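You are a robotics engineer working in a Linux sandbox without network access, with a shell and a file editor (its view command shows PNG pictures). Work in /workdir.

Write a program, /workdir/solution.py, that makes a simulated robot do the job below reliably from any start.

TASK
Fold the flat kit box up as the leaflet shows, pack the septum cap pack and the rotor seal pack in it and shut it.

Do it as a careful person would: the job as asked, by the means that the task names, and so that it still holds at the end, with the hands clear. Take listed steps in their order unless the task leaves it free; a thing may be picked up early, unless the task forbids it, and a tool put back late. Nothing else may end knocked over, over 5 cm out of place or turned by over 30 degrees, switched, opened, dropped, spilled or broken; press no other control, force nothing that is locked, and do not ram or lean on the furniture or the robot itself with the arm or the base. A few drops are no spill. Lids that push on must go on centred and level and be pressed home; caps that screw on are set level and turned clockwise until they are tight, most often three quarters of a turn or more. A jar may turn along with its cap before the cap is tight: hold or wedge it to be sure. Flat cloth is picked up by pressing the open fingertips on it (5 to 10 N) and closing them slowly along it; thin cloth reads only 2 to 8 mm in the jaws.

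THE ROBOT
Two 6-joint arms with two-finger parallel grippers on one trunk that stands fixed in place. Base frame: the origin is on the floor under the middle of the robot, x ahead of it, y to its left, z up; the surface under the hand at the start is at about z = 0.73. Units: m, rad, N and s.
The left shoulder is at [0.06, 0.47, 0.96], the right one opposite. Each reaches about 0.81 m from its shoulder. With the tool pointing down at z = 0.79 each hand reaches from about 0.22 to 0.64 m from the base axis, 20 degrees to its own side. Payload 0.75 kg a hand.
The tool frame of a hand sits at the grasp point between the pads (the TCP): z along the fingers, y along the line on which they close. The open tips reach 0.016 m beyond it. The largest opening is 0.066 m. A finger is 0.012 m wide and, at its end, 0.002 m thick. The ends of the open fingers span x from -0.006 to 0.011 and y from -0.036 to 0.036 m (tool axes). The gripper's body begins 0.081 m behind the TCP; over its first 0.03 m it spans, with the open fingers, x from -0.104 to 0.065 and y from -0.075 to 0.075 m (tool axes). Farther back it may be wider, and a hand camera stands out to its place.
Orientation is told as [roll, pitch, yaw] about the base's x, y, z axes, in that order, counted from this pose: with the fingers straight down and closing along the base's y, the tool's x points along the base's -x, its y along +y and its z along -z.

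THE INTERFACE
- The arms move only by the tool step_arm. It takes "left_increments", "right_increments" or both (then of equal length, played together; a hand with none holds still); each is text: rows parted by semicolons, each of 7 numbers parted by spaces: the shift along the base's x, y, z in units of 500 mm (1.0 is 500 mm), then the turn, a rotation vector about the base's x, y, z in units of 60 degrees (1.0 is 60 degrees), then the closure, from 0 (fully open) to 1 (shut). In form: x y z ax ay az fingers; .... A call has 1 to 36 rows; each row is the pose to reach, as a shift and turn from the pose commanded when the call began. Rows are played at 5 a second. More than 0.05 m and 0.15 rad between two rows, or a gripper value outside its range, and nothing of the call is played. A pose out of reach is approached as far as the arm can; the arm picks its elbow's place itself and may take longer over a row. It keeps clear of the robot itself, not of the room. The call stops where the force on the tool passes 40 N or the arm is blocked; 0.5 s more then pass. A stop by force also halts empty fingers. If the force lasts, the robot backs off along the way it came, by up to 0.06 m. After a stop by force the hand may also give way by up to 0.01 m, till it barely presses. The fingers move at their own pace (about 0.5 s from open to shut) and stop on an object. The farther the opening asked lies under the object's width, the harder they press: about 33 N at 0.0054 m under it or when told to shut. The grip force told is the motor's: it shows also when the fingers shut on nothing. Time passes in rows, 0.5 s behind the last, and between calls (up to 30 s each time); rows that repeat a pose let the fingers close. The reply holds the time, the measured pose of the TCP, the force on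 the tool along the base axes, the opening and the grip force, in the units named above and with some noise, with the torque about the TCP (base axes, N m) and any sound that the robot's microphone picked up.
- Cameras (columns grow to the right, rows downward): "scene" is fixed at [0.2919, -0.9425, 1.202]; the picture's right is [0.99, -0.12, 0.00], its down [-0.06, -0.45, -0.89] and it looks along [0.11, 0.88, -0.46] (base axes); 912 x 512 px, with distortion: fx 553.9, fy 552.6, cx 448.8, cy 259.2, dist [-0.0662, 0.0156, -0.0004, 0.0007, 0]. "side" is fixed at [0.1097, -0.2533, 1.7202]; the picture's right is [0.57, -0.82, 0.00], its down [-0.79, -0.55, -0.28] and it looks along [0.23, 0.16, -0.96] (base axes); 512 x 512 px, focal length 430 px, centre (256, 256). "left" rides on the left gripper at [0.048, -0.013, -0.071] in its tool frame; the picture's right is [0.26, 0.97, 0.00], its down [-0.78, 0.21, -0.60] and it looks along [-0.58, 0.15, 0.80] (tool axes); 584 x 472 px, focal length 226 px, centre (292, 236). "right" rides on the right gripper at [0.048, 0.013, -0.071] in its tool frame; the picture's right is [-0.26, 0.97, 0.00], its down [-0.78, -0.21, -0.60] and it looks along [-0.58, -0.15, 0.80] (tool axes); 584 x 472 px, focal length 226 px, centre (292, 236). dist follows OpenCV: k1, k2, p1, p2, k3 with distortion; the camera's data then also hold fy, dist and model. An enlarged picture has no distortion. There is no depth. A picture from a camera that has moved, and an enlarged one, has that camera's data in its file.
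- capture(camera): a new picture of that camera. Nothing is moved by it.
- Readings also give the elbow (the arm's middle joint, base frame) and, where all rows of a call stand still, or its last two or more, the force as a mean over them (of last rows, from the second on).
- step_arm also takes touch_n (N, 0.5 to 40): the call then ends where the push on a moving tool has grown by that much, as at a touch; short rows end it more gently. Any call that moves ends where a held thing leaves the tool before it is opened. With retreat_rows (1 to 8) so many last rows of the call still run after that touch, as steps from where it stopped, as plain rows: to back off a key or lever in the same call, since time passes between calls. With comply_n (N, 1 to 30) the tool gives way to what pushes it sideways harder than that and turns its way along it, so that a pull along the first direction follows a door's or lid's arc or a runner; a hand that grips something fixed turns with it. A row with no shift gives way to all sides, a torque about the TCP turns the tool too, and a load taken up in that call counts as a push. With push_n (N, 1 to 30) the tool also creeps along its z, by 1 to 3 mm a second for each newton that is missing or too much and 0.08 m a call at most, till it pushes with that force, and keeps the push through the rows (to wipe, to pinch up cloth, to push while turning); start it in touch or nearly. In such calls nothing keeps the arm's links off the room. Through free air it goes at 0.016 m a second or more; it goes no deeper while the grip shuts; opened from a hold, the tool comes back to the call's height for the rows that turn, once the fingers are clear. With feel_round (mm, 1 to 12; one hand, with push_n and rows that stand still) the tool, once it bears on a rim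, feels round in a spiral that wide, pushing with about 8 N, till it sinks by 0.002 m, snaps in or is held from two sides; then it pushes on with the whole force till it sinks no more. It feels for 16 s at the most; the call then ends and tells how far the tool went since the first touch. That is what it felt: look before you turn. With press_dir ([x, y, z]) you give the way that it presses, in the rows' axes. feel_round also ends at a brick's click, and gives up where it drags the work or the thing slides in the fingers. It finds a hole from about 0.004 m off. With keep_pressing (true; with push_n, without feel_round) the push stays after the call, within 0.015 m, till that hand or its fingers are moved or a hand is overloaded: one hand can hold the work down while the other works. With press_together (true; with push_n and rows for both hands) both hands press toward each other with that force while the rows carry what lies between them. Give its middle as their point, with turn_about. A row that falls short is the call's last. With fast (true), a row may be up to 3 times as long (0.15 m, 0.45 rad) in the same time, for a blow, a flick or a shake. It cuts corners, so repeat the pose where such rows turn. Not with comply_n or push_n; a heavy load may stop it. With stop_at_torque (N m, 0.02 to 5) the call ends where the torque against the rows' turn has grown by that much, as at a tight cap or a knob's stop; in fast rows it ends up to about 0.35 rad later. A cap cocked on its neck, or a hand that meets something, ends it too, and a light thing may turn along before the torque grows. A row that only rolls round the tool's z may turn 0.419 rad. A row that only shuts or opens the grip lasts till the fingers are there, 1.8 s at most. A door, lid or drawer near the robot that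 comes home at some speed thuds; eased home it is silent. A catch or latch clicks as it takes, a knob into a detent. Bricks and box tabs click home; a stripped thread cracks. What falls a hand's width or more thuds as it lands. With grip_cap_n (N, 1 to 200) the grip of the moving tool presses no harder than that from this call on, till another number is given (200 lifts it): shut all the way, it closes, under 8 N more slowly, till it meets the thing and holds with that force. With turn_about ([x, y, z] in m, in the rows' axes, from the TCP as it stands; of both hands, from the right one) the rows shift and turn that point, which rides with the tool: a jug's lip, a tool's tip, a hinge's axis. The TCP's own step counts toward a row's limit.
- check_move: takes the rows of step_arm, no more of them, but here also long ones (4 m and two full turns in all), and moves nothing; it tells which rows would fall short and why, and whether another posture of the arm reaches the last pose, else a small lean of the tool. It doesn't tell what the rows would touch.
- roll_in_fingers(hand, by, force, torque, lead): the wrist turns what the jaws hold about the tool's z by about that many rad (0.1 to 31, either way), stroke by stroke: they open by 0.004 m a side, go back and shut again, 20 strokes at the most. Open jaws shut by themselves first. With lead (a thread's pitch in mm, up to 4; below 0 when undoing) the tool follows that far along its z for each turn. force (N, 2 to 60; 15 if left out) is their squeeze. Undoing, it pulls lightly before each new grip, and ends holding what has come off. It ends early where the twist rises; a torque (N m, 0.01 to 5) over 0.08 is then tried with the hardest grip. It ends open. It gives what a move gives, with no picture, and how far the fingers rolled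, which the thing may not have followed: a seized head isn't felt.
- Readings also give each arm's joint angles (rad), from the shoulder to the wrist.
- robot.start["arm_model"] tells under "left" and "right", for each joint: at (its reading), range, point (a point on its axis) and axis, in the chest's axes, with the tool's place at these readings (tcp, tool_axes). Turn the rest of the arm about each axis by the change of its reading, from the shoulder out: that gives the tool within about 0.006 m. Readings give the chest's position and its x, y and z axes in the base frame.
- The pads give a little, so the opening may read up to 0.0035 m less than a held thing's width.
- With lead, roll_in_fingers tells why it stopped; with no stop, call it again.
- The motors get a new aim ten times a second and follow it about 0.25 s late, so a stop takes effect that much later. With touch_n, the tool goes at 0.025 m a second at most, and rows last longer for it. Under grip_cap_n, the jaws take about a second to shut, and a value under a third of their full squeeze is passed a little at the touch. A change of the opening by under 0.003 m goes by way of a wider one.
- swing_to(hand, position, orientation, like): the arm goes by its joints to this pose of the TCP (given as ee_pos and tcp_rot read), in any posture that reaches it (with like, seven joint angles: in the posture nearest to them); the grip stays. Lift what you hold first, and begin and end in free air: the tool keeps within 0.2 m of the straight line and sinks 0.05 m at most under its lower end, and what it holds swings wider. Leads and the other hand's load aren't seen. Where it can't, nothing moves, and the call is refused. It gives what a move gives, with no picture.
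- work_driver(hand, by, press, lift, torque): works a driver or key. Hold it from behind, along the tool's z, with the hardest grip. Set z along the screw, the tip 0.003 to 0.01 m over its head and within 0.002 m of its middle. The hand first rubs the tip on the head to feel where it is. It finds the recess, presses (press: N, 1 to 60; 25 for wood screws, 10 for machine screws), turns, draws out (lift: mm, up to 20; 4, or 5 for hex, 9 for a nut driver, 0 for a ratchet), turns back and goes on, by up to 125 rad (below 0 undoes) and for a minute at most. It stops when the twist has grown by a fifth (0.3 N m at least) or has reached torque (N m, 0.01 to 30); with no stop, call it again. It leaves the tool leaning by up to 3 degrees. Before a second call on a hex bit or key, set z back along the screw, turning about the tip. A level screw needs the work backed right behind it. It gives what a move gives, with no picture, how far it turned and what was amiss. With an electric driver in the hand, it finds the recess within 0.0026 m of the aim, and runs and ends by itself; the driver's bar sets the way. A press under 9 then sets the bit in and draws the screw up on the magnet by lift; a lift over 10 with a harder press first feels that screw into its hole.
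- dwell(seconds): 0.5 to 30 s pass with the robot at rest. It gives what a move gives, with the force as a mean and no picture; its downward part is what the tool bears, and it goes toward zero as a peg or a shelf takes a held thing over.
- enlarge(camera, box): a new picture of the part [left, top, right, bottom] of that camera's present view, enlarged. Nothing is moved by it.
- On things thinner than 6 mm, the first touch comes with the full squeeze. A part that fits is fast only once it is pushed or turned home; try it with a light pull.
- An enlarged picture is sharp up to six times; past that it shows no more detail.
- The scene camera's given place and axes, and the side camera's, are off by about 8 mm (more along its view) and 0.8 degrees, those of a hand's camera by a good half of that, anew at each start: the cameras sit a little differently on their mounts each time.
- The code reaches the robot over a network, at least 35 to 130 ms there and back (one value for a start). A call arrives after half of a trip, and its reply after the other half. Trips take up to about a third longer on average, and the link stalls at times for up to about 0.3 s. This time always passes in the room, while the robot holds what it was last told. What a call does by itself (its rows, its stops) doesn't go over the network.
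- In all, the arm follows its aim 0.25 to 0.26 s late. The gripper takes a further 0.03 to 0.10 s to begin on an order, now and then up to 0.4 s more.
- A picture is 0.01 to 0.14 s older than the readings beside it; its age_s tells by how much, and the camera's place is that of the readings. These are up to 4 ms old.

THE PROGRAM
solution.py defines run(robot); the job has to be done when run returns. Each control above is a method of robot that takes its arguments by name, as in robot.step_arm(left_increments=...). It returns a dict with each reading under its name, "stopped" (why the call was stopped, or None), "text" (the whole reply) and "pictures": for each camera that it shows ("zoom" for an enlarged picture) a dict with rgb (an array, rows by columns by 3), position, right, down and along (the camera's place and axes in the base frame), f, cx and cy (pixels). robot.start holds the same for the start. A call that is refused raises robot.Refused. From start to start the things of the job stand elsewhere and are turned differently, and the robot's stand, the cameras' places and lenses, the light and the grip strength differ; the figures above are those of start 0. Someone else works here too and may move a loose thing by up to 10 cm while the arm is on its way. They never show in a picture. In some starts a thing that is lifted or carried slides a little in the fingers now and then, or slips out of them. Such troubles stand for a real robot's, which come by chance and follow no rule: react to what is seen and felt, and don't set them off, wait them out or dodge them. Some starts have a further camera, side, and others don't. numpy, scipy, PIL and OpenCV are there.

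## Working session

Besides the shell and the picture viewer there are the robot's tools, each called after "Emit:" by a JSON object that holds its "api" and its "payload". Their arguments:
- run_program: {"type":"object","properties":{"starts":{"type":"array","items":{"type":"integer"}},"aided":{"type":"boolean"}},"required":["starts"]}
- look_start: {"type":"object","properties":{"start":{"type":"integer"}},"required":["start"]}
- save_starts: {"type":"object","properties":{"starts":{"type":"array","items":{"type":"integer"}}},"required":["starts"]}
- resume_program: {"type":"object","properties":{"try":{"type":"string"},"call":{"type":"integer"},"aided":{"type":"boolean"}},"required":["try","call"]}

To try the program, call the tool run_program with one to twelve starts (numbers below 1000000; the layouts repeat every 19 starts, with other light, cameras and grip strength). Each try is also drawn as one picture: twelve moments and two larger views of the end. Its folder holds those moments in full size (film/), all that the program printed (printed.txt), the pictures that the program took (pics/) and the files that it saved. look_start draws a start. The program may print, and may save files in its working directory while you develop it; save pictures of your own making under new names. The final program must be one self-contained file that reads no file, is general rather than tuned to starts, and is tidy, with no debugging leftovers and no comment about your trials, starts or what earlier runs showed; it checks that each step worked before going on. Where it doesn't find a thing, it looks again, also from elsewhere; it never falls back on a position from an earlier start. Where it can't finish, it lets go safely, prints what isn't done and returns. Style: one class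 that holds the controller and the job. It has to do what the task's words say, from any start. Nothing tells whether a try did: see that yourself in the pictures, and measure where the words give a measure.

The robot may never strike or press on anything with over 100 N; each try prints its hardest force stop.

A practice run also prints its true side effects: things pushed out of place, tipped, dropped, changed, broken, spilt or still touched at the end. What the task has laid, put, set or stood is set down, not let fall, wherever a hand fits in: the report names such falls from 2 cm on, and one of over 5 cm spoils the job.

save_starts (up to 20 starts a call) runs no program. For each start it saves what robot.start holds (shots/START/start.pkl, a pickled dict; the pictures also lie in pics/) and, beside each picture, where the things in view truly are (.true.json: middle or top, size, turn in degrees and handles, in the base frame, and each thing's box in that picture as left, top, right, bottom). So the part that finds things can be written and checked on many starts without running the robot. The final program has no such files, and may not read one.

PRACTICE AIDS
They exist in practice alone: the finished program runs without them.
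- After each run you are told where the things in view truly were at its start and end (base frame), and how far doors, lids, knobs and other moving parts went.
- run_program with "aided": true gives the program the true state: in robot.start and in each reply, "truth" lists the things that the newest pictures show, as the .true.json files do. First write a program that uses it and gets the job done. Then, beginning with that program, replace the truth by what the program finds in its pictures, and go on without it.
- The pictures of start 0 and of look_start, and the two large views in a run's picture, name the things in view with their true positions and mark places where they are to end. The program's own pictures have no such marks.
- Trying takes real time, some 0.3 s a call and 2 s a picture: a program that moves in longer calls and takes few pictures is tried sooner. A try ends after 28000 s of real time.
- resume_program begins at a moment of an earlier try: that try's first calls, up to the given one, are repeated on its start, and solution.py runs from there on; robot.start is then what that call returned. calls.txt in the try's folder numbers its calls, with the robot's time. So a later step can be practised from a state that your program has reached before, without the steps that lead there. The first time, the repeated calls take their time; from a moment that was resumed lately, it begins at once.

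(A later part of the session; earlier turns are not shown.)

```bash
cd /workdir; ls -R runs | head -60; head -c 3000 runs/002_start0/printed.txt; cat runs/002_start0/calls.txt
```

```text
runs:
002_start0

runs/002_start0:
calls.txt
film
film.png
pics
printed.txt
solution.py

runs/002_start0/film:
00_0s.png
01_0s.png
02_0s.png
03_0s.png
04_0s.png
05_0s.png
06_0s.png
07_0s.png
08_0s.png
09_0s.png
10_0s.png
11_0s.png

runs/002_start0/pics:
000_left.json
000_left.png
000_right.json
000_right.png
000_scene.json
000_scene.png
000_side.json
000_side.png
001_zoom.json
001_zoom.png
002_zoom.json
002_zoom.png
003_zoom.json
003_zoom.png
004_zoom.json
004_zoom.png
005_zoom.json
005_zoom.png
006_zoom.json
006_zoom.png
['Refused', 'start']
2.33 times; it has an f, cx and cy of its own {'position': array([ 0.1097, -0.2533,  1.7202]), 'right': array([ 0.5743, -0.8186,  0.    ]), 'down': array([-0.7857, -0.5512, -0.2808]), 'along': array([ 0.2299,  0.1613, -0.9598]), 'f': 1000.2, 'cx': -79.1, 'cy': 479.4, 'age_s': 0.047, 'rgb': (512, 512, 3)}
2.33 times; it has an f, cx and cy of its own {'position': array([ 0.1097, -0.2533,  1.7202]), 'right': array([ 0.5743, -0.8186,  0.    ]), 'down': array([-0.7857, -0.5512, -0.2808]), 'along': array([ 0.2299,  0.1613, -0.9598]), 'f': 1000.2, 'cx': 130.3, 'cy': 176.9, 'age_s': 0.041, 'rgb': (512, 512, 3)}
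1.97 times; it has an f, cx and cy of its own {'position': array([ 0.339 , -0.288 ,  1.1155]), 'right': array([ 0.2534,  0.9673, -0.0113]), 'down': array([ 0.784 , -0.1986,  0.5881]), 'along': array([ 0.5666, -0.1579, -0.8087]), 'f': 445.5, 'cx': 148.4, 'cy': 70.8, 'age_s': 0.032, 'rgb': (472, 584, 3)}
3.37 times; it has an f, cx and cy of its own {'position': array([ 0.339 , -0.288 ,  1.1155]), 'right': array([ 0.2534,  0.9673, -0.0114]), 'down': array([ 0.784 , -0.1985,  0.5882]), 'along': array([ 0.5667, -0.158 , -0.8086]), 'f': 763.8, 'cx': 231.3, 'cy': -114.6, 'age_s': 0.026, 'rgb': (472, 584, 3)}
3.37 times; it has an f, cx and cy of its own {'position': array([ 0.339 , -0.288 ,  1.1155]), 'right': array([ 0.2534,  0.9673, -0.0116]), 'down': array([ 0.7839, -0.1984,  0.5883]), 'along': array([ 0.5668, -0.1582, -0.8085]), 'f': 763.8, 'cx': -105.8, 'cy': -47.2, 'age_s': 0.026, 'rgb': (472, 584, 3)}
1.65 times; it has an f, cx and cy of its own {'position': array([ 0.2919, -0.9425,  1.202 ]), 'right': array([ 0.9924, -0.1229,  0.    ]), 'down': array([-0.0561, -0.4536, -0.8894]), 'along': array([ 0.1093,  0.8827, -0.457 ]), 'f': 915.8, 'cx': 102.3, 'cy': 272.4, 'age_s': 0.025, 'rgb': (514, 912, 3)}
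[{'name': 'flat kit box', 'centre': [0.369, -0.204, 0.731], 'size': [0.163, 0.143, 0.003], 'yaw': 166.0, 'tilt': 0, 'foot_top_z': [0.73, 0.733]}, {'name': 'septum cap pack', 'centre': [0.296, 0.16, 0.742], 'size': [0.09, 0.048, 0.024], 'yaw': -82.0, 'tilt': 0, 'foot_top_z': [0.73, 0.754]}, {'name': 'flat kit box inside', 'top': [0.368, -0.206, 0.733], 'size': [0.136, 0.106], 'yaw': 166.0}, {'name': 'rotor seal pack', 'centre': [0.469, 0.042, 0.741], 'size': [0.078, 0.042, 0.022], 'yaw': -121.0, 'tilt': 0, 'foot_top_z': [0.73, 0.752]}, {'name': 'flat kit box back wall', 'centre': [0.345, -0.297, 0.731], 'moves': 'turns', 'axis': [-0.97, 0.24, 0.0], 'pivot': [0.351, -0.274, 0.731], 'now': -0.0, 'shut_open': [90.0, 0.0]}, {'name': 'flat kit box inner wall', 'centre': [0.405, -0.059, 0.731], 'handles': [[0.409, -0.044, 0.731]], 'moves': 'turns', 'axis': [0.97, -0.24, 0.0], 'pivot': [0.4, -0.082, 0.731], 'now': 0.0, 'shut_open': [90.0, 0.0]}, {'name': 'flat kit box left back ear', 'centre': [0.448, -0.322, 0.731], 'handles': [[0.433, -0.34, 0.731]], 'moves': 'turns', 'axis': [-0.97, 0.24, 0.0], 'pivot': [0.455, -0.296, 0.731], 'now':1 0.1 s enlarge
2 0.1 s enlarge
3 0.2 s enlarge
4 0.3 s enlarge
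5 0.4 s enlarge
6 0.5 s enlarge
```

```bash
cd /workdir; python3 -c "
import cv2,numpy as np
p='runs/002_start0/pics/'
r=lambda n:cv2.imread(p+n+'_zoom.png')
a=np.hstack([cv2.rotate(r(n),cv2.ROTATE_180) for n in ['003','005','004']])
b=np.hstack([r('001'),r('002'),r('006')[:512,100:828]])
cv2.imwrite('tmp/a.png',np.vstack([a,b]))
"
```

```text
(no output)
```

View /workdir/tmp/a.png

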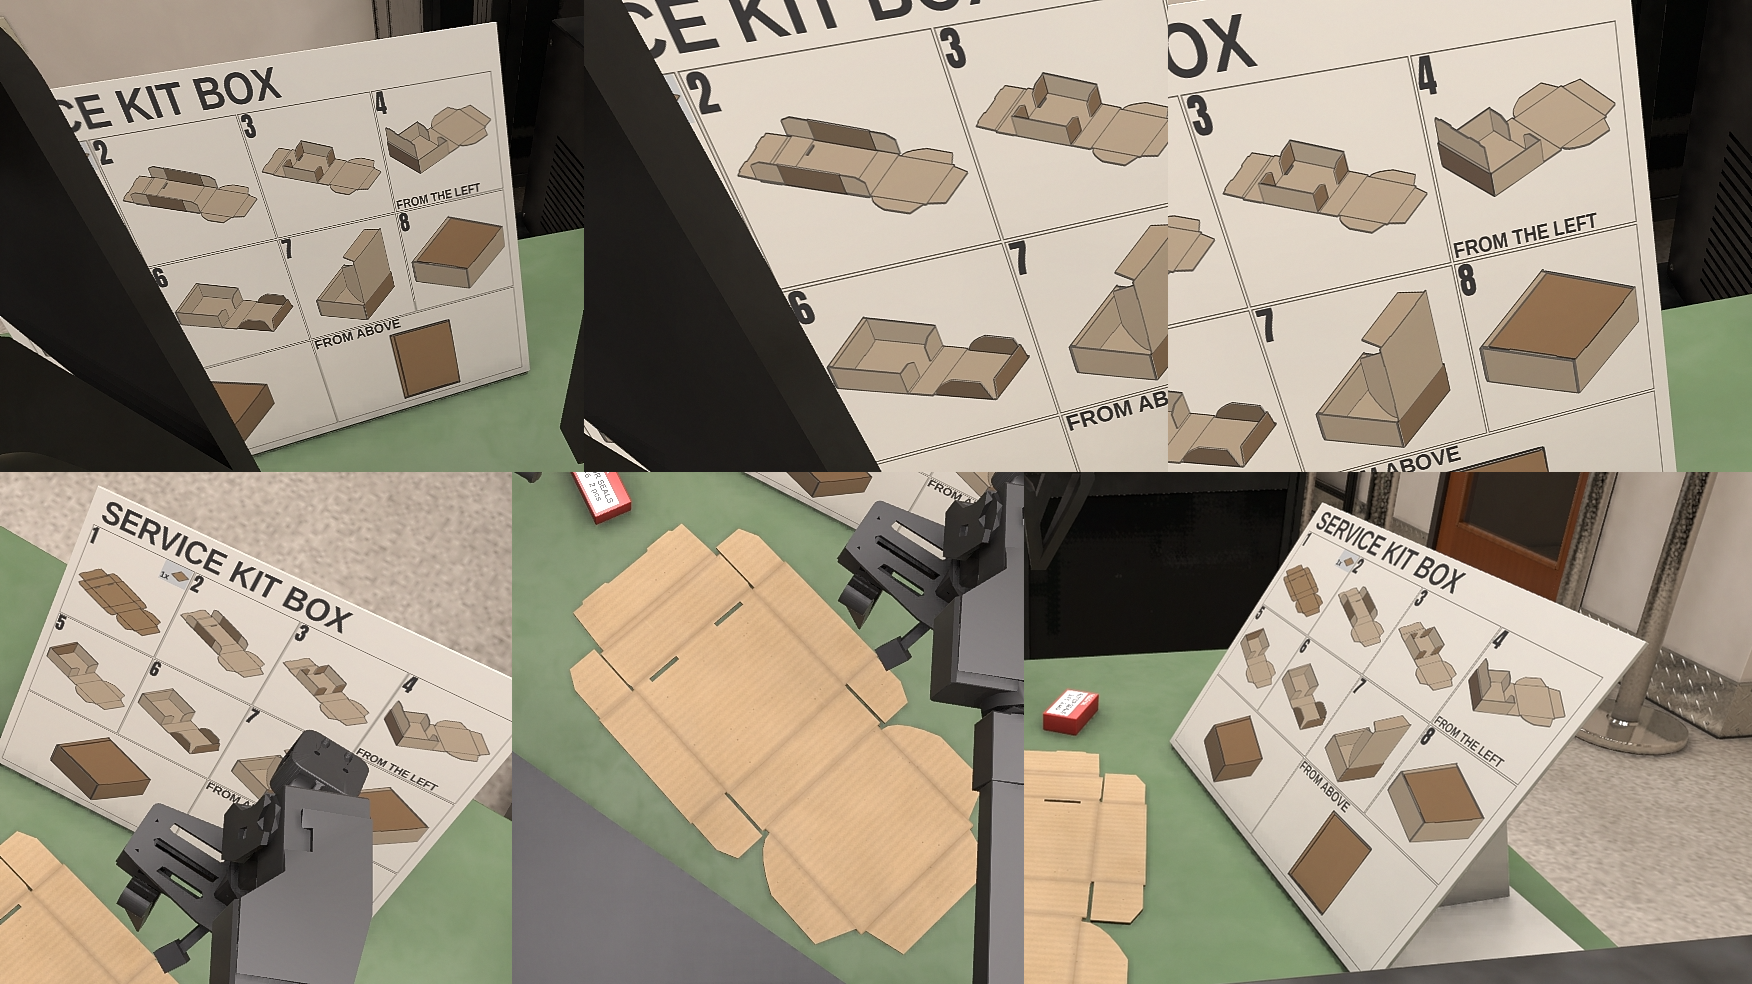

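```bash
cd /workdir; python3 - <<'EOF'
import json,pickle,numpy as np,collections
acc=collections.defaultdict(list)
for i in range(19):
    T={}
    for c in ['scene','side','left','right']:
        for t in json.load(open(f'shots/{i}/pics/000_{c}.true.json'))['things']: T[t['name']]=t
    c=np.array(T['flat kit box']['centre'])
    L=np.array(T['flat kit box lid']['centre']) if 'flat kit box lid' in T else None
    a=np.radians(T['flat kit box']['yaw']-180)
    ex=np.array([np.cos(a),np.sin(a),0]);ey=np.array([-np.sin(a),np.cos(a),0])
    for n,t in T.items():
        for k in ['centre','pivot','handles','top']:
            if k in t and 'box' in n:
                p=np.array(t[k]).reshape(-1)[:3]-c
                acc[n,k].append([p@ex,p@ey,p[2]])
for k in sorted(acc): print(k,len(acc[k]),np.round(np.mean(acc[k],0)*1000,1))
EOF
python3 -c "
import pkgutil;print([m.name for m in pkgutil.iter_modules() if not m.name.startswith('_') and 'site-packages' in str(m.module_finder)])"; which gcc g++ cc
```

```text
('flat kit box', 'centre') 19 [0. 0. 0.]
('flat kit box back wall', 'centre') 19 [ -0.  -95.8   0. ]
('flat kit box back wall', 'pivot') 19 [  0.1 -71.7   0. ]
('flat kit box front wall', 'centre') 19 [-0.1 95.8  0. ]
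('flat kit box front wall', 'pivot') 19 [-0.1 71.6  0. ]
('flat kit box inner wall', 'centre') 18 [  0.  150.3   0. ]
('flat kit box inner wall', 'handles') 18 [ -0.  165.7   0. ]
('flat kit box inner wall', 'pivot') 18 [1.000e-01 1.263e+02 0.000e+00]
('flat kit box inside', 'top') 19 [-0.1 -1.7  2. ]
('flat kit box left back ear', 'centre') 19 [105.5 -95.    0. ]
('flat kit box left back ear', 'handles') 19 [  95.7 -115.7    0. ]
('flat kit box left back ear', 'pivot') 19 [106.4 -68.2   0. ]
('flat kit box left front ear', 'centre') 13 [1.056e+02 9.740e+01 1.000e-01]
('flat kit box left front ear', 'handles') 13 [9.590e+01 1.202e+02 1.000e-01]
('flat kit box left front ear', 'pivot') 13 [1.063e+02 6.820e+01 1.000e-01]
('flat kit box left lid wing', 'centre') 9 [  95.  -189.2    0. ]
('flat kit box left lid wing', 'handles') 9 [ 108.9 -200.7    0. ]
('flat kit box left lid wing', 'pivot') 9 [  76.6 -186.6    0. ]
('flat kit box left side', 'centre') 19 [105.5   0.    0. ]
('flat kit box left side', 'pivot') 19 [81.5  0.   0. ]
('flat kit box lid', 'centre') 19 [ 1.000e-01 -1.864e+02  0.000e+00]
('flat kit box lid', 'pivot') 19 [   0.  -119.5    0. ]
('flat kit box lid flap', 'centre') 3 [-1.000e-01 -2.723e+02  0.000e+00]
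('flat kit box lid flap', 'handles') 3 [  -0.  -284.9    0. ]
('flat kit box lid flap', 'pivot') 3 [-2.000e-01 -2.524e+02  0.000e+00]
('flat kit box right back ear', 'centre') 19 [-105.4  -95.2    0. ]
('flat kit box right back ear', 'handles') 19 [-101.2 -115.8    0. ]
('flat kit box right back ear', 'pivot') 19 [-106.2  -68.3    0. ]
('flat kit box right front ear', 'centre') 17 [-105.5   97.5    0. ]
('flat kit box right front ear', 'handles') 17 [-101.2  120.2    0. ]
('flat kit box right front ear', 'pivot') 17 [-106.2   68.1    0. ]
('flat kit box right lid wing', 'centre') 16 [ -94.9 -189.4    0. ]
('flat kit box right lid wing', 'handles') 16 [-108.8 -200.5    0. ]
('flat kit box right lid wing', 'pivot') 16 [ -76.8 -186.4    0. ]
('flat kit box right side', 'centre') 19 [-1.055e+02 -1.000e-01  0.000e+00]
('flat kit box right side', 'pivot') 19 [-81.4  -0.2   0. ]
('flat kit box wall top', 'centre') 17 [  0.  123.1   0. ]
('flat kit box wall top', 'pivot') 17 [-1.000e-01  1.198e+02  0.000e+00]
['OpenGL', 'PIL', 'absl', 'etils', 'fsspec', 'glfw', 'importlib_resources', 'mujoco', 'numpy', 'scipy', 'typing_extensions', 'zipp']which: no gcc in (/usr/local/sbin:/usr/local/bin:/usr/sbin:/usr/bin:/sbin:/bin)
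which: no g++ in (/usr/local/sbin:/usr/local/bin:/usr/sbin:/usr/bin:/sbin:/bin)
which: no cc in (/usr/local/sbin:/usr/local/bin:/usr/sbin:/usr/bin:/sbin:/bin)
```

```bash
cd /workdir; cat > helper_test.py <<'EOF'
X=1
EOF
cat > solution.py <<'EOF'
import numpy as np, pickle, os, sys, time
def run(robot):
    print(os.getcwd(), sys.version, os.listdir('.'))
    try:
        import helper_test; print('import ok')
    except Exception as e: print(e)
    t=time.time()
    r=robot.step_arm(right_increments=';'.join(f'0 0 {-0.04*i} 0 0 0 0' for i in range(1,5)))
    print(time.time()-t, r['text'], list(r['pictures']), list(r))
    t=time.time()
    r=robot.step_arm(right_increments=';'.join(f'0 0 {0.04*i} 0 0 0 1' for i in range(1,5)))
    print(time.time()-t, r['right_ee_pos'],r['time_s'],r['right_gripper_width'], list(r['pictures']))
    t=time.time()
    r=robot.dwell(seconds=1)
    print(time.time()-t, r['right_ee_pos'], list(r['pictures']))
    t=time.time()
    r=robot.check_move(left_increments='0 -0.5 -0.5 0 0 0 0')
    print(time.time()-t, r['text'],list(r))
    t=time.time()
    r=robot.swing_to(hand='right',position=[0.25,-0.6,1.05],orientation=[0,0,0])
    print(time.time()-t, r['text'])
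    t=time.time()
    r=robot.capture(camera='side')
    print(time.time()-t, r['text'],list(r))
    for b in [[200,180,420,400],[215,190,325,300],[290,280,410,400],[260,220,370,330]]:
        t=time.time()
        r=robot.enlarge(camera='side',box=b)
        print(time.time()-t)
EOF
```

```text
(no output)
```

Emit:
{"api": "run_program", "payload": {"starts": [0]}}

```text
start 0: the program ran to its end; ended at 7 s after 10 calls; force stops 0; side effects: none; picture: runs/003_start0/film.png
truly, at the start (base frame, m): flat kit box middle [0.369, -0.204, 0.731], turned 166.0 degrees; septum cap pack middle [0.296, 0.16, 0.742], turned -82.0 degrees; flat kit box inside top [0.368, -0.206, 0.733], turned 166.0 degrees; rotor seal pack middle [0.469, 0.042, 0.741], turned -121.0 degrees; flat kit box back wall middle [0.345, -0.297, 0.731], turned to -0.0 degrees (shut 90.0, open 0.0); flat kit box inner wall middle [0.405, -0.059, 0.731], turned to 0.0 degrees (shut 90.0, open 0.0); flat kit box left back ear middle [0.448, -0.322, 0.731], turned to 0.0 degrees (shut 90.0, open 0.0); flat kit box right front ear middle [0.29, -0.084, 0.731], turned to -0.0 degrees (shut 90.0, open 0.0); flat kit box wall top middle [0.399, -0.085, 0.731], turned to -0.0 degrees (shut 90.0, open 0.0); flat kit box lid middle [0.323, -0.385, 0.731], turned to -0.0 degrees (shut 90.0, open 0.0); flat kit box left side middle [0.471, -0.23, 0.731], turned to -0.0 degrees (shut 90.0, open 0.0); flat kit box left lid wing middle [0.415, -0.411, 0.731], turned to 0.0 degrees (shut 90.0, open 0.0); flat kit box front wall middle [0.392, -0.112, 0.731], turned to -0.0 degrees (shut 90.0, open 0.0); flat kit box right back ear middle [0.243, -0.271, 0.731], turned to 0.0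 degrees (shut 90.0, open 0.0); flat kit box right lid wing middle [0.23, -0.365, 0.731], turned to 0.0 degrees (shut 90.0, open 0.0); flat kit box right side middle [0.266, -0.179, 0.731], turned to -0.0 degrees (shut 90.0, open 0.0)
truly, at the end (base frame, m): flat kit box middle [0.369, -0.204, 0.731], turned 166.0 degrees; septum cap pack middle [0.296, 0.16, 0.742], turned -82.0 degrees; flat kit box inside top [0.368, -0.206, 0.733], turned 166.0 degrees; rotor seal pack middle [0.469, 0.042, 0.741], turned -121.0 degrees; flat kit box inner wall middle [0.405, -0.059, 0.731], turned to 0.0 degrees (shut 90.0, open 0.0); flat kit box right front ear middle [0.29, -0.084, 0.731], turned to -0.0 degrees (shut 90.0, open 0.0); flat kit box wall top middle [0.399, -0.085, 0.731], turned to -0.0 degrees (shut 90.0, open 0.0); flat kit box front wall middle [0.392, -0.112, 0.731], turned to -0.0 degrees (shut 90.0, open 0.0); flat kit box lid flap middle [0.302, -0.468, 0.731], turned to 0.0 degrees (shut 90.0, open 0.0); flat kit box right side middle [0.266, -0.179, 0.731], turned to -0.0 degrees (shut 90.0, open 0.0); flat kit box left front ear middle [0.495, -0.136, 0.731], turned to -0.0 degrees (shut 90.0, open 0.0); flat kit box lid middle [0.323, -0.385, 0.731], turned to -0.0 degrees (shut 90.0, open 0.0); flat kit box right lid wing middle [0.23, -0.365, 0.731], turned to 0.0 degrees (shut 90.0, open 0.0); flat kit box left lid wing middle [0.415, -0.411, 0.731], turned to 0.0 degrees (shut 90.0, open 0.0); flat kit box left side middle [0.471, -0.23, 0.731], turned to -0.0 degrees (shut 90.0, open 0.0); flat kit box right back ear middle [0.243, -0.271, 0.731], turned to 0.0 degrees (shut 90.0, open 0.0)
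truly, parts that move: flat kit box back wall turns from 90 (shut) to 0 (open) degrees: -0 at the start, -0 to -0 on the way, -0 at the end; flat kit box inner wall turns from 90 (shut) to 0 (open) degrees: 0 at the start, 0 to 0 on the way, 0 at the end; flat kit box left back ear turns from 90 (shut) to 0 (open) degrees: 0 at the start, 0 to 0 on the way, 0 at the end; flat kit box right front ear turns from 90 (shut) to 0 (open) degrees: -0 at the start, -0 to -0 on the way, -0 at the end; flat kit box wall top turns from 90 (shut) to 0 (open) degrees: -0 at the start, -0 to -0 on the way, -0 at the end; flat kit box lid turns from 90 (shut) to 0 (open) degrees: -0 at the start, -0 to -0 on the way, -0 at the end; flat kit box left side turns from 90 (shut) to 0 (open) degrees: -0 at the start, -0 to -0 on the way, -0 at the end; flat kit box left lid wing turns from 90 (shut) to 0 (open) degrees: 0 at the start, 0 to 0 on the way, 0 at the end
'.link', 'solution.py', 'printed.txt', 'pics']
No module named 'helper_test'
0.8402194976806641 time_s: 1.4
left_ee_pos: [0.349, 0.049, 1.0279]
left_tcp_rot: [0.016, 0.01, -0.005]
left_contact_force: [5.2, -7.7, 4.7]
left_torque: [0.2, 0.23, -0.03]
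left_gripper_width: 0.0661
left_grip_force: 0.1
left_joint angles: [0.969, 0.604, 0.0, 0.785, 0.0, 1.772, 0.963]
left_elbow: [0.1865, 0.2899, 1.1715]
right_ee_pos: [0.3866, -0.3011, 0.9683]
right_tcp_rot: [-0.003, 0.002, 0.002]
right_contact_force: [2.1, 0.7, 3.9]
right_torque: [-0.25, 0.14, 0.02]
right_gripper_width: 0.0659
right_grip_force: 0.0
right_joint angles: [0.478, 0.073, 0.0, 1.791, -0.002, 1.281, 0.476]
right_elbow: [0.1335, -0.4344, 1.2574]
right joints allow a turn about the tool's z of: [2.443, -3.491]
chest position: [-0.0001, 0.0, 0.96]
chest axes: [[1.0, 0.0, 0.0], [0.0, 1.0, 0.0], [0.0, 0.0, 1.0]] [] ['stopped', 'text', 'time_s', 'left_ee_pos', 'left_tcp_rot', 'left_contact_force', 'left_torque', 'left_gripper_width', 'left_grip_force', 'left_joint angles', 'left_elbow', 'right_ee_pos', 'right_tcp_rot', 'right_contact_force', 'right_torque', 'right_gripper_width', 'right_grip_force', 'right_joint angles', 'right_elbow', "right joints allow a turn about the tool's z of", 'chest position', 'chest axes', 'pictures']
0.8655076026916504 [0.386, -0.3012, 1.0356] 2.8 0.0 []
0.8239428997039795 [0.3861, -0.3008, 1.0366] []
0.21046042442321777 left hand would fall short: row 1 (row 1: the arm is stretched; short by 0.254 m and 0.0 rad; no clear posture reaches the last pose from here) ['stopped', 'text', 'left hand would fall short', 'pictures']
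1.1166048049926758 time_s: 6.4
left_ee_pos: [0.3489, 0.0491, 1.0275]
left_tcp_rot: [0.016, 0.01, -0.005]
left_contact_force: [4.0, -4.0, 3.0]
left_torque: [0.09, 0.17, -0.01]
left_gripper_width: 0.0661
left_grip_force: 0.0
left_joint angles: [0.969, 0.604, 0.0, 0.787, 0.0, 1.772, 0.963]
left_elbow: [0.1865, 0.2899, 1.1715]
right_ee_pos: [0.2519, -0.6008, 1.0465]
right_tcp_rot: [0.005, 0.007, 0.0]
right_contact_force: [7.0, -3.3, 3.2]
right_torque: [-0.19, -0.11, -0.04]
right_gripper_width: 0.0
right_grip_force: 24.3
right_joint angles: [-0.599, -0.412, 0.0, 2.025, 0.0, 1.539, -0.599]
right_elbow: [0.0073, -0.4351, 1.2597]
chest position: [-0.0001, 0.0, 0.96]
chest axes: [[1.0, 0.0, 0.0], [0.0, 1.0, 0.0], [0.0, 0.0, 1.0]]
1.4862937927246094 taken ['stopped', 'text', 'taken', 'pictures']
0.5077061653137207
0.47740864753723145
0.46230554580688477
0.5490257740020752
```

```bash
cd /workdir; python3 -c "import mujoco;print(mujoco.__version__)"; head -c 400 runs/003_start0/printed.txt; ls runs/003_start0/pics; python3 - <<'EOF'
import cv2,json,numpy as np
def rect(png,c,yaw,s=3,z=0.733):
    J=json.load(open(png.replace('.png','.json')));im=cv2.imread(png)
    a=np.radians(yaw);ex=np.array([np.cos(a),np.sin(a),0]);ey=np.array([-np.sin(a),np.cos(a),0])
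    Y,X=np.meshgrid(np.arange(200,-320,-1/s),np.arange(150,-150,-1/s))
    P=np.array([*c,z])+X[...,None]*ex/1000+Y[...,None]*ey/1000-np.array(J['position'])
    d=P@np.array(J['along'])
    u=J['cx']+J['f']*(P@np.array(J['right']))/d;v=J['cy']+J['f']*(P@np.array(J['down']))/d
    return cv2.remap(im,u.astype('f'),v.astype('f'),cv2.INTER_CUBIC)
import glob
fs=sorted(glob.glob('runs/003_start0/pics/*zoom.png'))
cv2.imwrite('tmp/a.png',rect(fs[0],(0.369,-0.204),-14))
EOF
```

```text
3.10.0
/workdir/runs/003_start0 3.13.15 (main, Aug  5 2026, 12:25:43) [GCC 15.3.0] ['.link', 'solution.py', 'printed.txt', 'pics']
No module named 'helper_test'
0.8402194976806641 time_s: 1.4
left_ee_pos: [0.349, 0.049, 1.0279]
left_tcp_rot: [0.016, 0.01, -0.005]
left_contact_force: [5.2, -7.7, 4.7]
left_torque: [0.2, 0.23, -0.03]
left_gripper_width: 0.0661
left_grip_force: 0.1
left_joint angles: [0.969,000_left.json
000_left.png
000_right.json
000_right.png
000_scene.json
000_scene.png
000_side.json
000_side.png
007_side.json
007_side.png
008_zoom.json
008_zoom.png
009_zoom.json
009_zoom.png
010_zoom.json
010_zoom.png
011_zoom.json
011_zoom.png
```

View /workdir/tmp/a.png

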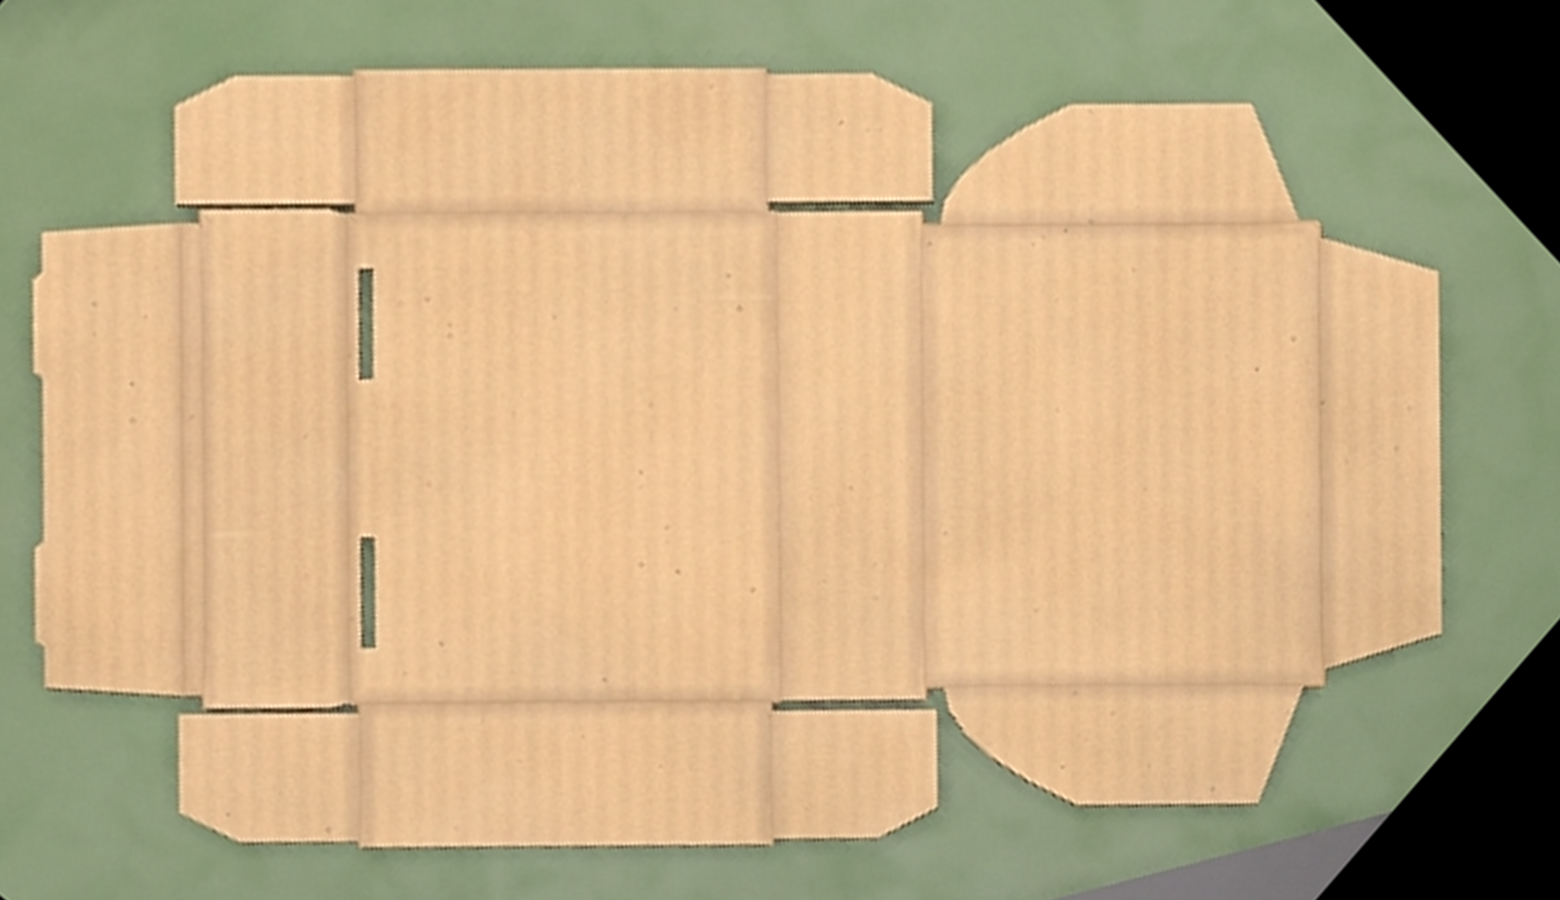

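```bash
cd /workdir; rm helper_test.py; mkdir -p dev; cat > dev/lib.py <<'EOF'
import numpy as np, pickle, cv2, json
from scipy.spatial.transform import Rotation as Rot
R0=np.diag([-1.,1.,-1.])
def rv(v): return Rot.from_rotvec(np.asarray(v,float)).as_matrix()
def vr(R): return Rot.from_matrix(R).as_rotvec()
def rz(d): return rv([0,0,np.radians(d)])
def rx(d): return rv([np.radians(d),0,0])
def ry(d): return rv([0,np.radians(d),0])
def unit(v): v=np.asarray(v,float); return v/np.linalg.norm(v)
def tool(z,y):
    z=unit(z); y=np.asarray(y,float); y=unit(y-z*(y@z)); return np.column_stack([np.cross(y,z),y,z])
def rpy2R(a): return Rot.from_euler('xyz',a).as_matrix()@R0
def R2rpy(R): return Rot.from_matrix(R@R0).as_euler('xyz')
np.set_printoptions(precision=4,suppress=True,linewidth=200)
class Bot:
    def __init__(s,robot):
        s.rb=robot; s.r=robot.start; s.hist=[]; s.logf=open('log.txt','a'); s.n=0
        s.cmd={h:s.pose(h) for h in('left','right')}
        s.g={h:(1. if s.r[h+'_gripper_width']<0.005 else 1-s.r[h+'_gripper_width']/0.066) for h in s.cmd}
        s.g={h:float(np.clip(v,0,1)) for h,v in s.g.items()}
        s.T={}; s.upd(s.r)
    def log(s,*a): print(*a,file=s.logf,flush=True)
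    def upd(s,r):
        for t in r.get('truth',[]) or []: s.T[t['name'].replace('flat kit box ','')]=t
    def pose(s,h): return np.array(s.r[h+'_ee_pos']),rpy2R(s.r[h+'_tcp_rot'])
    def F(s,h): return np.array(s.r[h+'_contact_force'])
    def q(s,h): return np.array(s.r[h+'_joint angles'])
    def angles(s):
        return ' '.join(f"{''.join(w[0] for w in n.split())}={t['now']:.0f}" for n,t in sorted(s.T.items()) if 'now' in t)+f" box={s.T['flat kit box']['centre']},{s.T['flat kit box']['yaw']},{s.T['flat kit box']['tilt']}"
    def play(s,left=None,right=None,**o):
        P={h:v for h,v in(('left',left),('right',right)) if v}
        n=max(map(len,P.values()))
        P={h:list(v)+[v[-1]]*(n-len(v)) for h,v in P.items()}
        for a in range(0,n,36):
            kw={}
            for h,v in P.items():
                p0,Q0=s.cmd[h]
                kw[h+'_increments']=';'.join(' '.join(f'{x:.5f}' for x in[*((p-p0)/.5),*(vr(R@Q0.T)/(np.pi/3)),g]) for p,R,g in v[a:a+36])
            s.r=s.rb.step_arm(**kw,**o); s.upd(s.r); s.n+=1
            for h,v in P.items():
                p,R,g=v[a:a+36][-1]; s.g[h]=g
                s.cmd[h]=s.pose(h) if s.r['stopped'] else (p,R)
            s.hist.append(dict(r={k:v for k,v in s.r.items() if k!='pictures'},cmd=dict(s.cmd)))
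            if s.r['stopped']: s.log('  stopped:',s.r['stopped']); break
        return s.r
    def line(s,h,p=None,R=None,g=None,v=0.15,w=0.6,start=None):
        p0,Q0=start or s.cmd[h]
        p=p0 if p is None else np.asarray(p,float); R=Q0 if R is None else R; g=s.g[h] if g is None else g
        d=vr(R@Q0.T); n=int(max(1,np.ceil(np.linalg.norm(p-p0)/(v*.2)),np.ceil(np.linalg.norm(d)/(w*.2))))
        return [(p0+(p-p0)*k/n,rv(d*k/n)@Q0,g) for k in range(1,n+1)]
    def go(s,h,p=None,R=None,g=None,v=0.15,w=0.6,hold=0,**o):
        L=s.line(h,p,R,g,v,w); return s.play(**{h:L+[L[-1]]*hold},**o)
    def by(s,h,d,**o): return s.go(h,s.cmd[h][0]+np.asarray(d,float),**o)
    def fine(s,h,p,R,n=3,tol=0.001,**o):
        p=np.asarray(p,float); s.go(h,p,R,**o)
        for i in range(n):
            pm,Rm=s.pose(h); e=p-pm; E=R@Rm.T
            if np.linalg.norm(e)<tol and np.linalg.norm(vr(E))<0.015: break
            s.go(h,s.cmd[h][0]+e,E@s.cmd[h][1])
    def cap(s,c):
        r=s.rb.capture(camera=c); s.upd(r); s.n+=1; return r['pictures'][c]
    def zoom(s,c,box):
        r=s.rb.enlarge(camera=c,box=[float(b) for b in box]); s.upd(r); s.n+=1; return r['pictures']['zoom']
    def look(s,c,P,half):
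        pic=s.rb.start['pictures'].get(c) if s.rb.start.get('pictures') else None
        if pic is None:
            if not hasattr(s,'_'+c): setattr(s,'_'+c,s.cap(c))
            pic=getattr(s,'_'+c)
        u=proj(pic,P); d=(np.asarray(P)-pic['position'])@pic['along']; r=half*pic['f']/d
        H,W=pic['rgb'].shape[:2]
        return s.zoom(c,[max(0,u[0]-r),max(0,u[1]-r),min(W,u[0]+r),min(H,u[1]+r)])
    def save(s): pickle.dump(s.hist,open('hist.pkl','wb'))
def proj(pic,P):
    P=np.asarray(P,float)-pic['position']; d=P@pic['along']
    x,y=P@pic['right']/d,P@pic['down']/d
    if pic.get('dist') is not None:
        k1,k2,p1,p2,k3=pic['dist']; r=x*x+y*y; m=1+k1*r+k2*r*r+k3*r**3
        x,y=x*m+2*p1*x*y+p2*(r+2*x*x),y*m+p1*(r+2*y*y)+2*p2*x*y
    return np.stack([pic['cx']+pic['f']*x,pic['cy']+pic.get('fy',pic['f'])*y],-1)
def loadpic(png):
    J={k:(np.array(v) if isinstance(v,list) else v) for k,v in json.load(open(png.replace('.png','.json'))).items()}
    J['rgb']=cv2.imread(png)[...,::-1].copy(); return J
EOF
cat > dev/mont.py <<'EOF'
import sys,glob,cv2,numpy as np
# usage: mont.py run pattern cols height [from to]
run=sorted(glob.glob('/workdir/runs/'+sys.argv[1]+'*'))[-1] if sys.argv[1]!='last' else sorted(glob.glob('/workdir/runs/*'))[-1]
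fs=sorted(f for p in sys.argv[2].split(',') for f in glob.glob(run+'/'+(p if '/' in p else 'pics/*'+p+'*')+'.png'))
cols=int(sys.argv[3]);H=int(sys.argv[4])
if len(sys.argv)>5: fs=eval('fs['+sys.argv[5]+']')
ims=[]
for f in fs:
    im=cv2.imread(f); im=cv2.resize(im,(round(im.shape[1]*H/im.shape[0]),H),interpolation=cv2.INTER_AREA)
    cv2.putText(im,f.split('/')[-1][:-4],(4,16),0,.55,(0,0,255),2); ims.append(im)
rows=[np.hstack(ims[i:i+cols]) for i in range(0,len(ims),cols)];W=max(r.shape[1] for r in rows)
cv2.imwrite('/workdir/tmp/a.png',np.vstack([np.pad(r,((0,0),(0,W-r.shape[1]),(0,0))) for r in rows])); print(run,len(fs))
EOF
cat > solution.py <<'EOF'
import sys; sys.path.insert(0,'/workdir/dev')
from lib import *
def run(robot):
    b=Bot(robot)
    pic=robot.start['pictures']['scene']; b.log(pic['position'])
    p=np.array([0.38,-0.3,0.88]); a=unit(p+[0,0,.04]-pic['position'])
    z=unit(np.array([0,0,-1.])-a*(-a[2]))
    for y in (a,np.cross(a,z)):
        for g in (1,0):
            b.fine('right',p,tool(z,y),g=g,hold=3); b.log(b.pose('right'),b.q('right'))
            b.look('scene',p-z*.05,0.1); b.look('scene',p,0.03)
            if y is a: b.cap('right')
    b.save()
EOF
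```

```text
(no output)
```

Emit:
{"api": "run_program", "payload": {"starts": [4]}}

```text
start 4: the program ran to its end; ended at 18 s after 25 calls; force stops 0; side effects: none; picture: runs/004_start4/film.png
truly, at the start (base frame, m): flat kit box middle [0.373, -0.091, 0.731], turned -164.0 degrees; septum cap pack middle [0.349, 0.176, 0.742], turned -64.0 degrees; flat kit box inside top [0.374, -0.093, 0.733], turned -164.0 degrees; rotor seal pack middle [0.469, 0.15, 0.741], turned 113.0 degrees; flat kit box right side middle [0.272, -0.121, 0.731], turned to -0.0 degrees (shut 90.0, open 0.0); flat kit box front wall middle [0.346, 0.001, 0.731], turned to -0.0 degrees (shut 90.0, open 0.0); flat kit box back wall middle [0.4, -0.183, 0.731], turned to -0.0 degrees (shut 90.0, open 0.0); flat kit box right front ear middle [0.245, -0.027, 0.731], turned to -0.0 degrees (shut 90.0, open 0.0); flat kit box right back ear middle [0.298, -0.212, 0.731], turned to 0.0 degrees (shut 90.0, open 0.0); flat kit box wall top middle [0.339, 0.027, 0.731], turned to -0.0 degrees (shut 90.0, open 0.0); flat kit box left side middle [0.475, -0.062, 0.731], turned to -0.0 degrees (shut 90.0, open 0.0); flat kit box inner wall middle [0.331, 0.053, 0.731], turned to 0.0 degrees (shut 90.0, open 0.0); flat kit box left front ear middle [0.447, 0.032, 0.731], turned to -0.0 degrees (shut 90.0, open 0.0); flat kit box left back ear middle [0.501, -0.153, 0.731], turned to 0.0 degrees (shut 90.0, open 0.0); flat kit box lid middle [0.425, -0.27, 0.731], turned to 0.0 degrees (shut 90.0, open 0.0); flat kit box right lid wing middle [0.335, -0.3, 0.731], turned to 0.0 degrees (shut 90.0, open 0.0)
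truly, at the end (base frame, m): flat kit box middle [0.373, -0.091, 0.731], turned -164.0 degrees; septum cap pack middle [0.349, 0.176, 0.742], turned -64.0 degrees; flat kit box inside top [0.374, -0.093, 0.733], turned -164.0 degrees; rotor seal pack middle [0.469, 0.15, 0.741], turned 113.0 degrees; flat kit box right lid wing middle [0.335, -0.3, 0.731], turned to 0.0 degrees (shut 90.0, open 0.0); flat kit box lid middle [0.425, -0.27, 0.731], turned to 0.0 degrees (shut 90.0, open 0.0); flat kit box lid flap middle [0.449, -0.353, 0.731], turned to 0.0 degrees (shut 90.0, open 0.0); flat kit box back wall middle [0.4, -0.183, 0.731], turned to -0.0 degrees (shut 90.0, open 0.0); flat kit box right back ear middle [0.298, -0.212, 0.731], turned to 0.0 degrees (shut 90.0, open 0.0); flat kit box left lid wing middle [0.517, -0.247, 0.731], turned to 0.0 degrees (shut 90.0, open 0.0); flat kit box left back ear middle [0.501, -0.153, 0.731], turned to 0.0 degrees (shut 90.0, open 0.0); flat kit box right side middle [0.272, -0.121, 0.731], turned to -0.0 degrees (shut 90.0, open 0.0); flat kit box left side middle [0.475, -0.062, 0.731], turned to -0.0 degrees (shut 90.0, open 0.0); leaflet middle [0.696, -0.304, 0.863], turned -86.0 degrees; flat kit box front wall middle [0.346, 0.001, 0.731], turned to -0.0 degrees (shut 90.0, open 0.0); flat kit box right front ear middle [0.245, -0.027, 0.731], turned to -0.0 degrees (shut 90.0, open 0.0)
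truly, parts that move: flat kit box right side turns from 90 (shut) to 0 (open) degrees: -0 at the start, -0 to -0 on the way, -0 at the end; flat kit box front wall turns from 90 (shut) to 0 (open) degrees: -0 at the start, -0 to -0 on the way, -0 at the end; flat kit box back wall turns from 90 (shut) to 0 (open) degrees: -0 at the start, -0 to -0 on the way, -0 at the end; flat kit box right front ear turns from 90 (shut) to 0 (open) degrees: -0 at the start, -0 to -0 on the way, -0 at the end; flat kit box right back ear turns from 90 (shut) to 0 (open) degrees: 0 at the start, 0 to 0 on the way, 0 at the end; flat kit box wall top turns from 90 (shut) to 0 (open) degrees: -0 at the start, -0 to -0 on the way, -0 at the end; flat kit box left side turns from 90 (shut) to 0 (open) degrees: -0 at the start, -0 to -0 on the way, -0 at the end; flat kit box inner wall turns from 90 (shut) to 0 (open) degrees: 0 at the start, 0 to 0 on the way, 0 at the end
```

```bash
cd /workdir; python3 dev/mont.py last zoom,right 3 400 1:; cat runs/004*/log.txt
```

```text
/workdir/runs/004_start4 10
[ 0.3206 -0.9642  1.1585]
(array([ 0.3809, -0.3002,  0.8805]), array([[-0.9962,  0.0842, -0.0224],
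       [ 0.0869,  0.939 , -0.3328],
       [-0.007 , -0.3335, -0.9427]])) [ 0.627  0.309  0.     1.82  -0.272  1.248  0.833]
(array([ 0.3798, -0.2999,  0.8807]), array([[-0.9952,  0.0936, -0.0287],
       [ 0.0978,  0.9388, -0.3304],
       [-0.004 , -0.3316, -0.9434]])) [ 0.628  0.307  0.     1.82  -0.267  1.251  0.84 ]
(array([ 0.3803, -0.2987,  0.88  ]), array([[-0.0806, -0.9964, -0.025 ],
       [-0.9376,  0.0843, -0.3373],
       [ 0.3382, -0.0038, -0.9411]])) [ 0.634  0.314  0.     1.815 -0.274  1.255 -0.735]
(array([ 0.3821, -0.2979,  0.8806]), array([[-0.0855, -0.9961, -0.0232],
       [-0.9392,  0.0884, -0.3318],
       [ 0.3325, -0.0066, -0.9431]])) [ 0.63   0.314  0.     1.812 -0.271  1.25  -0.737]
```

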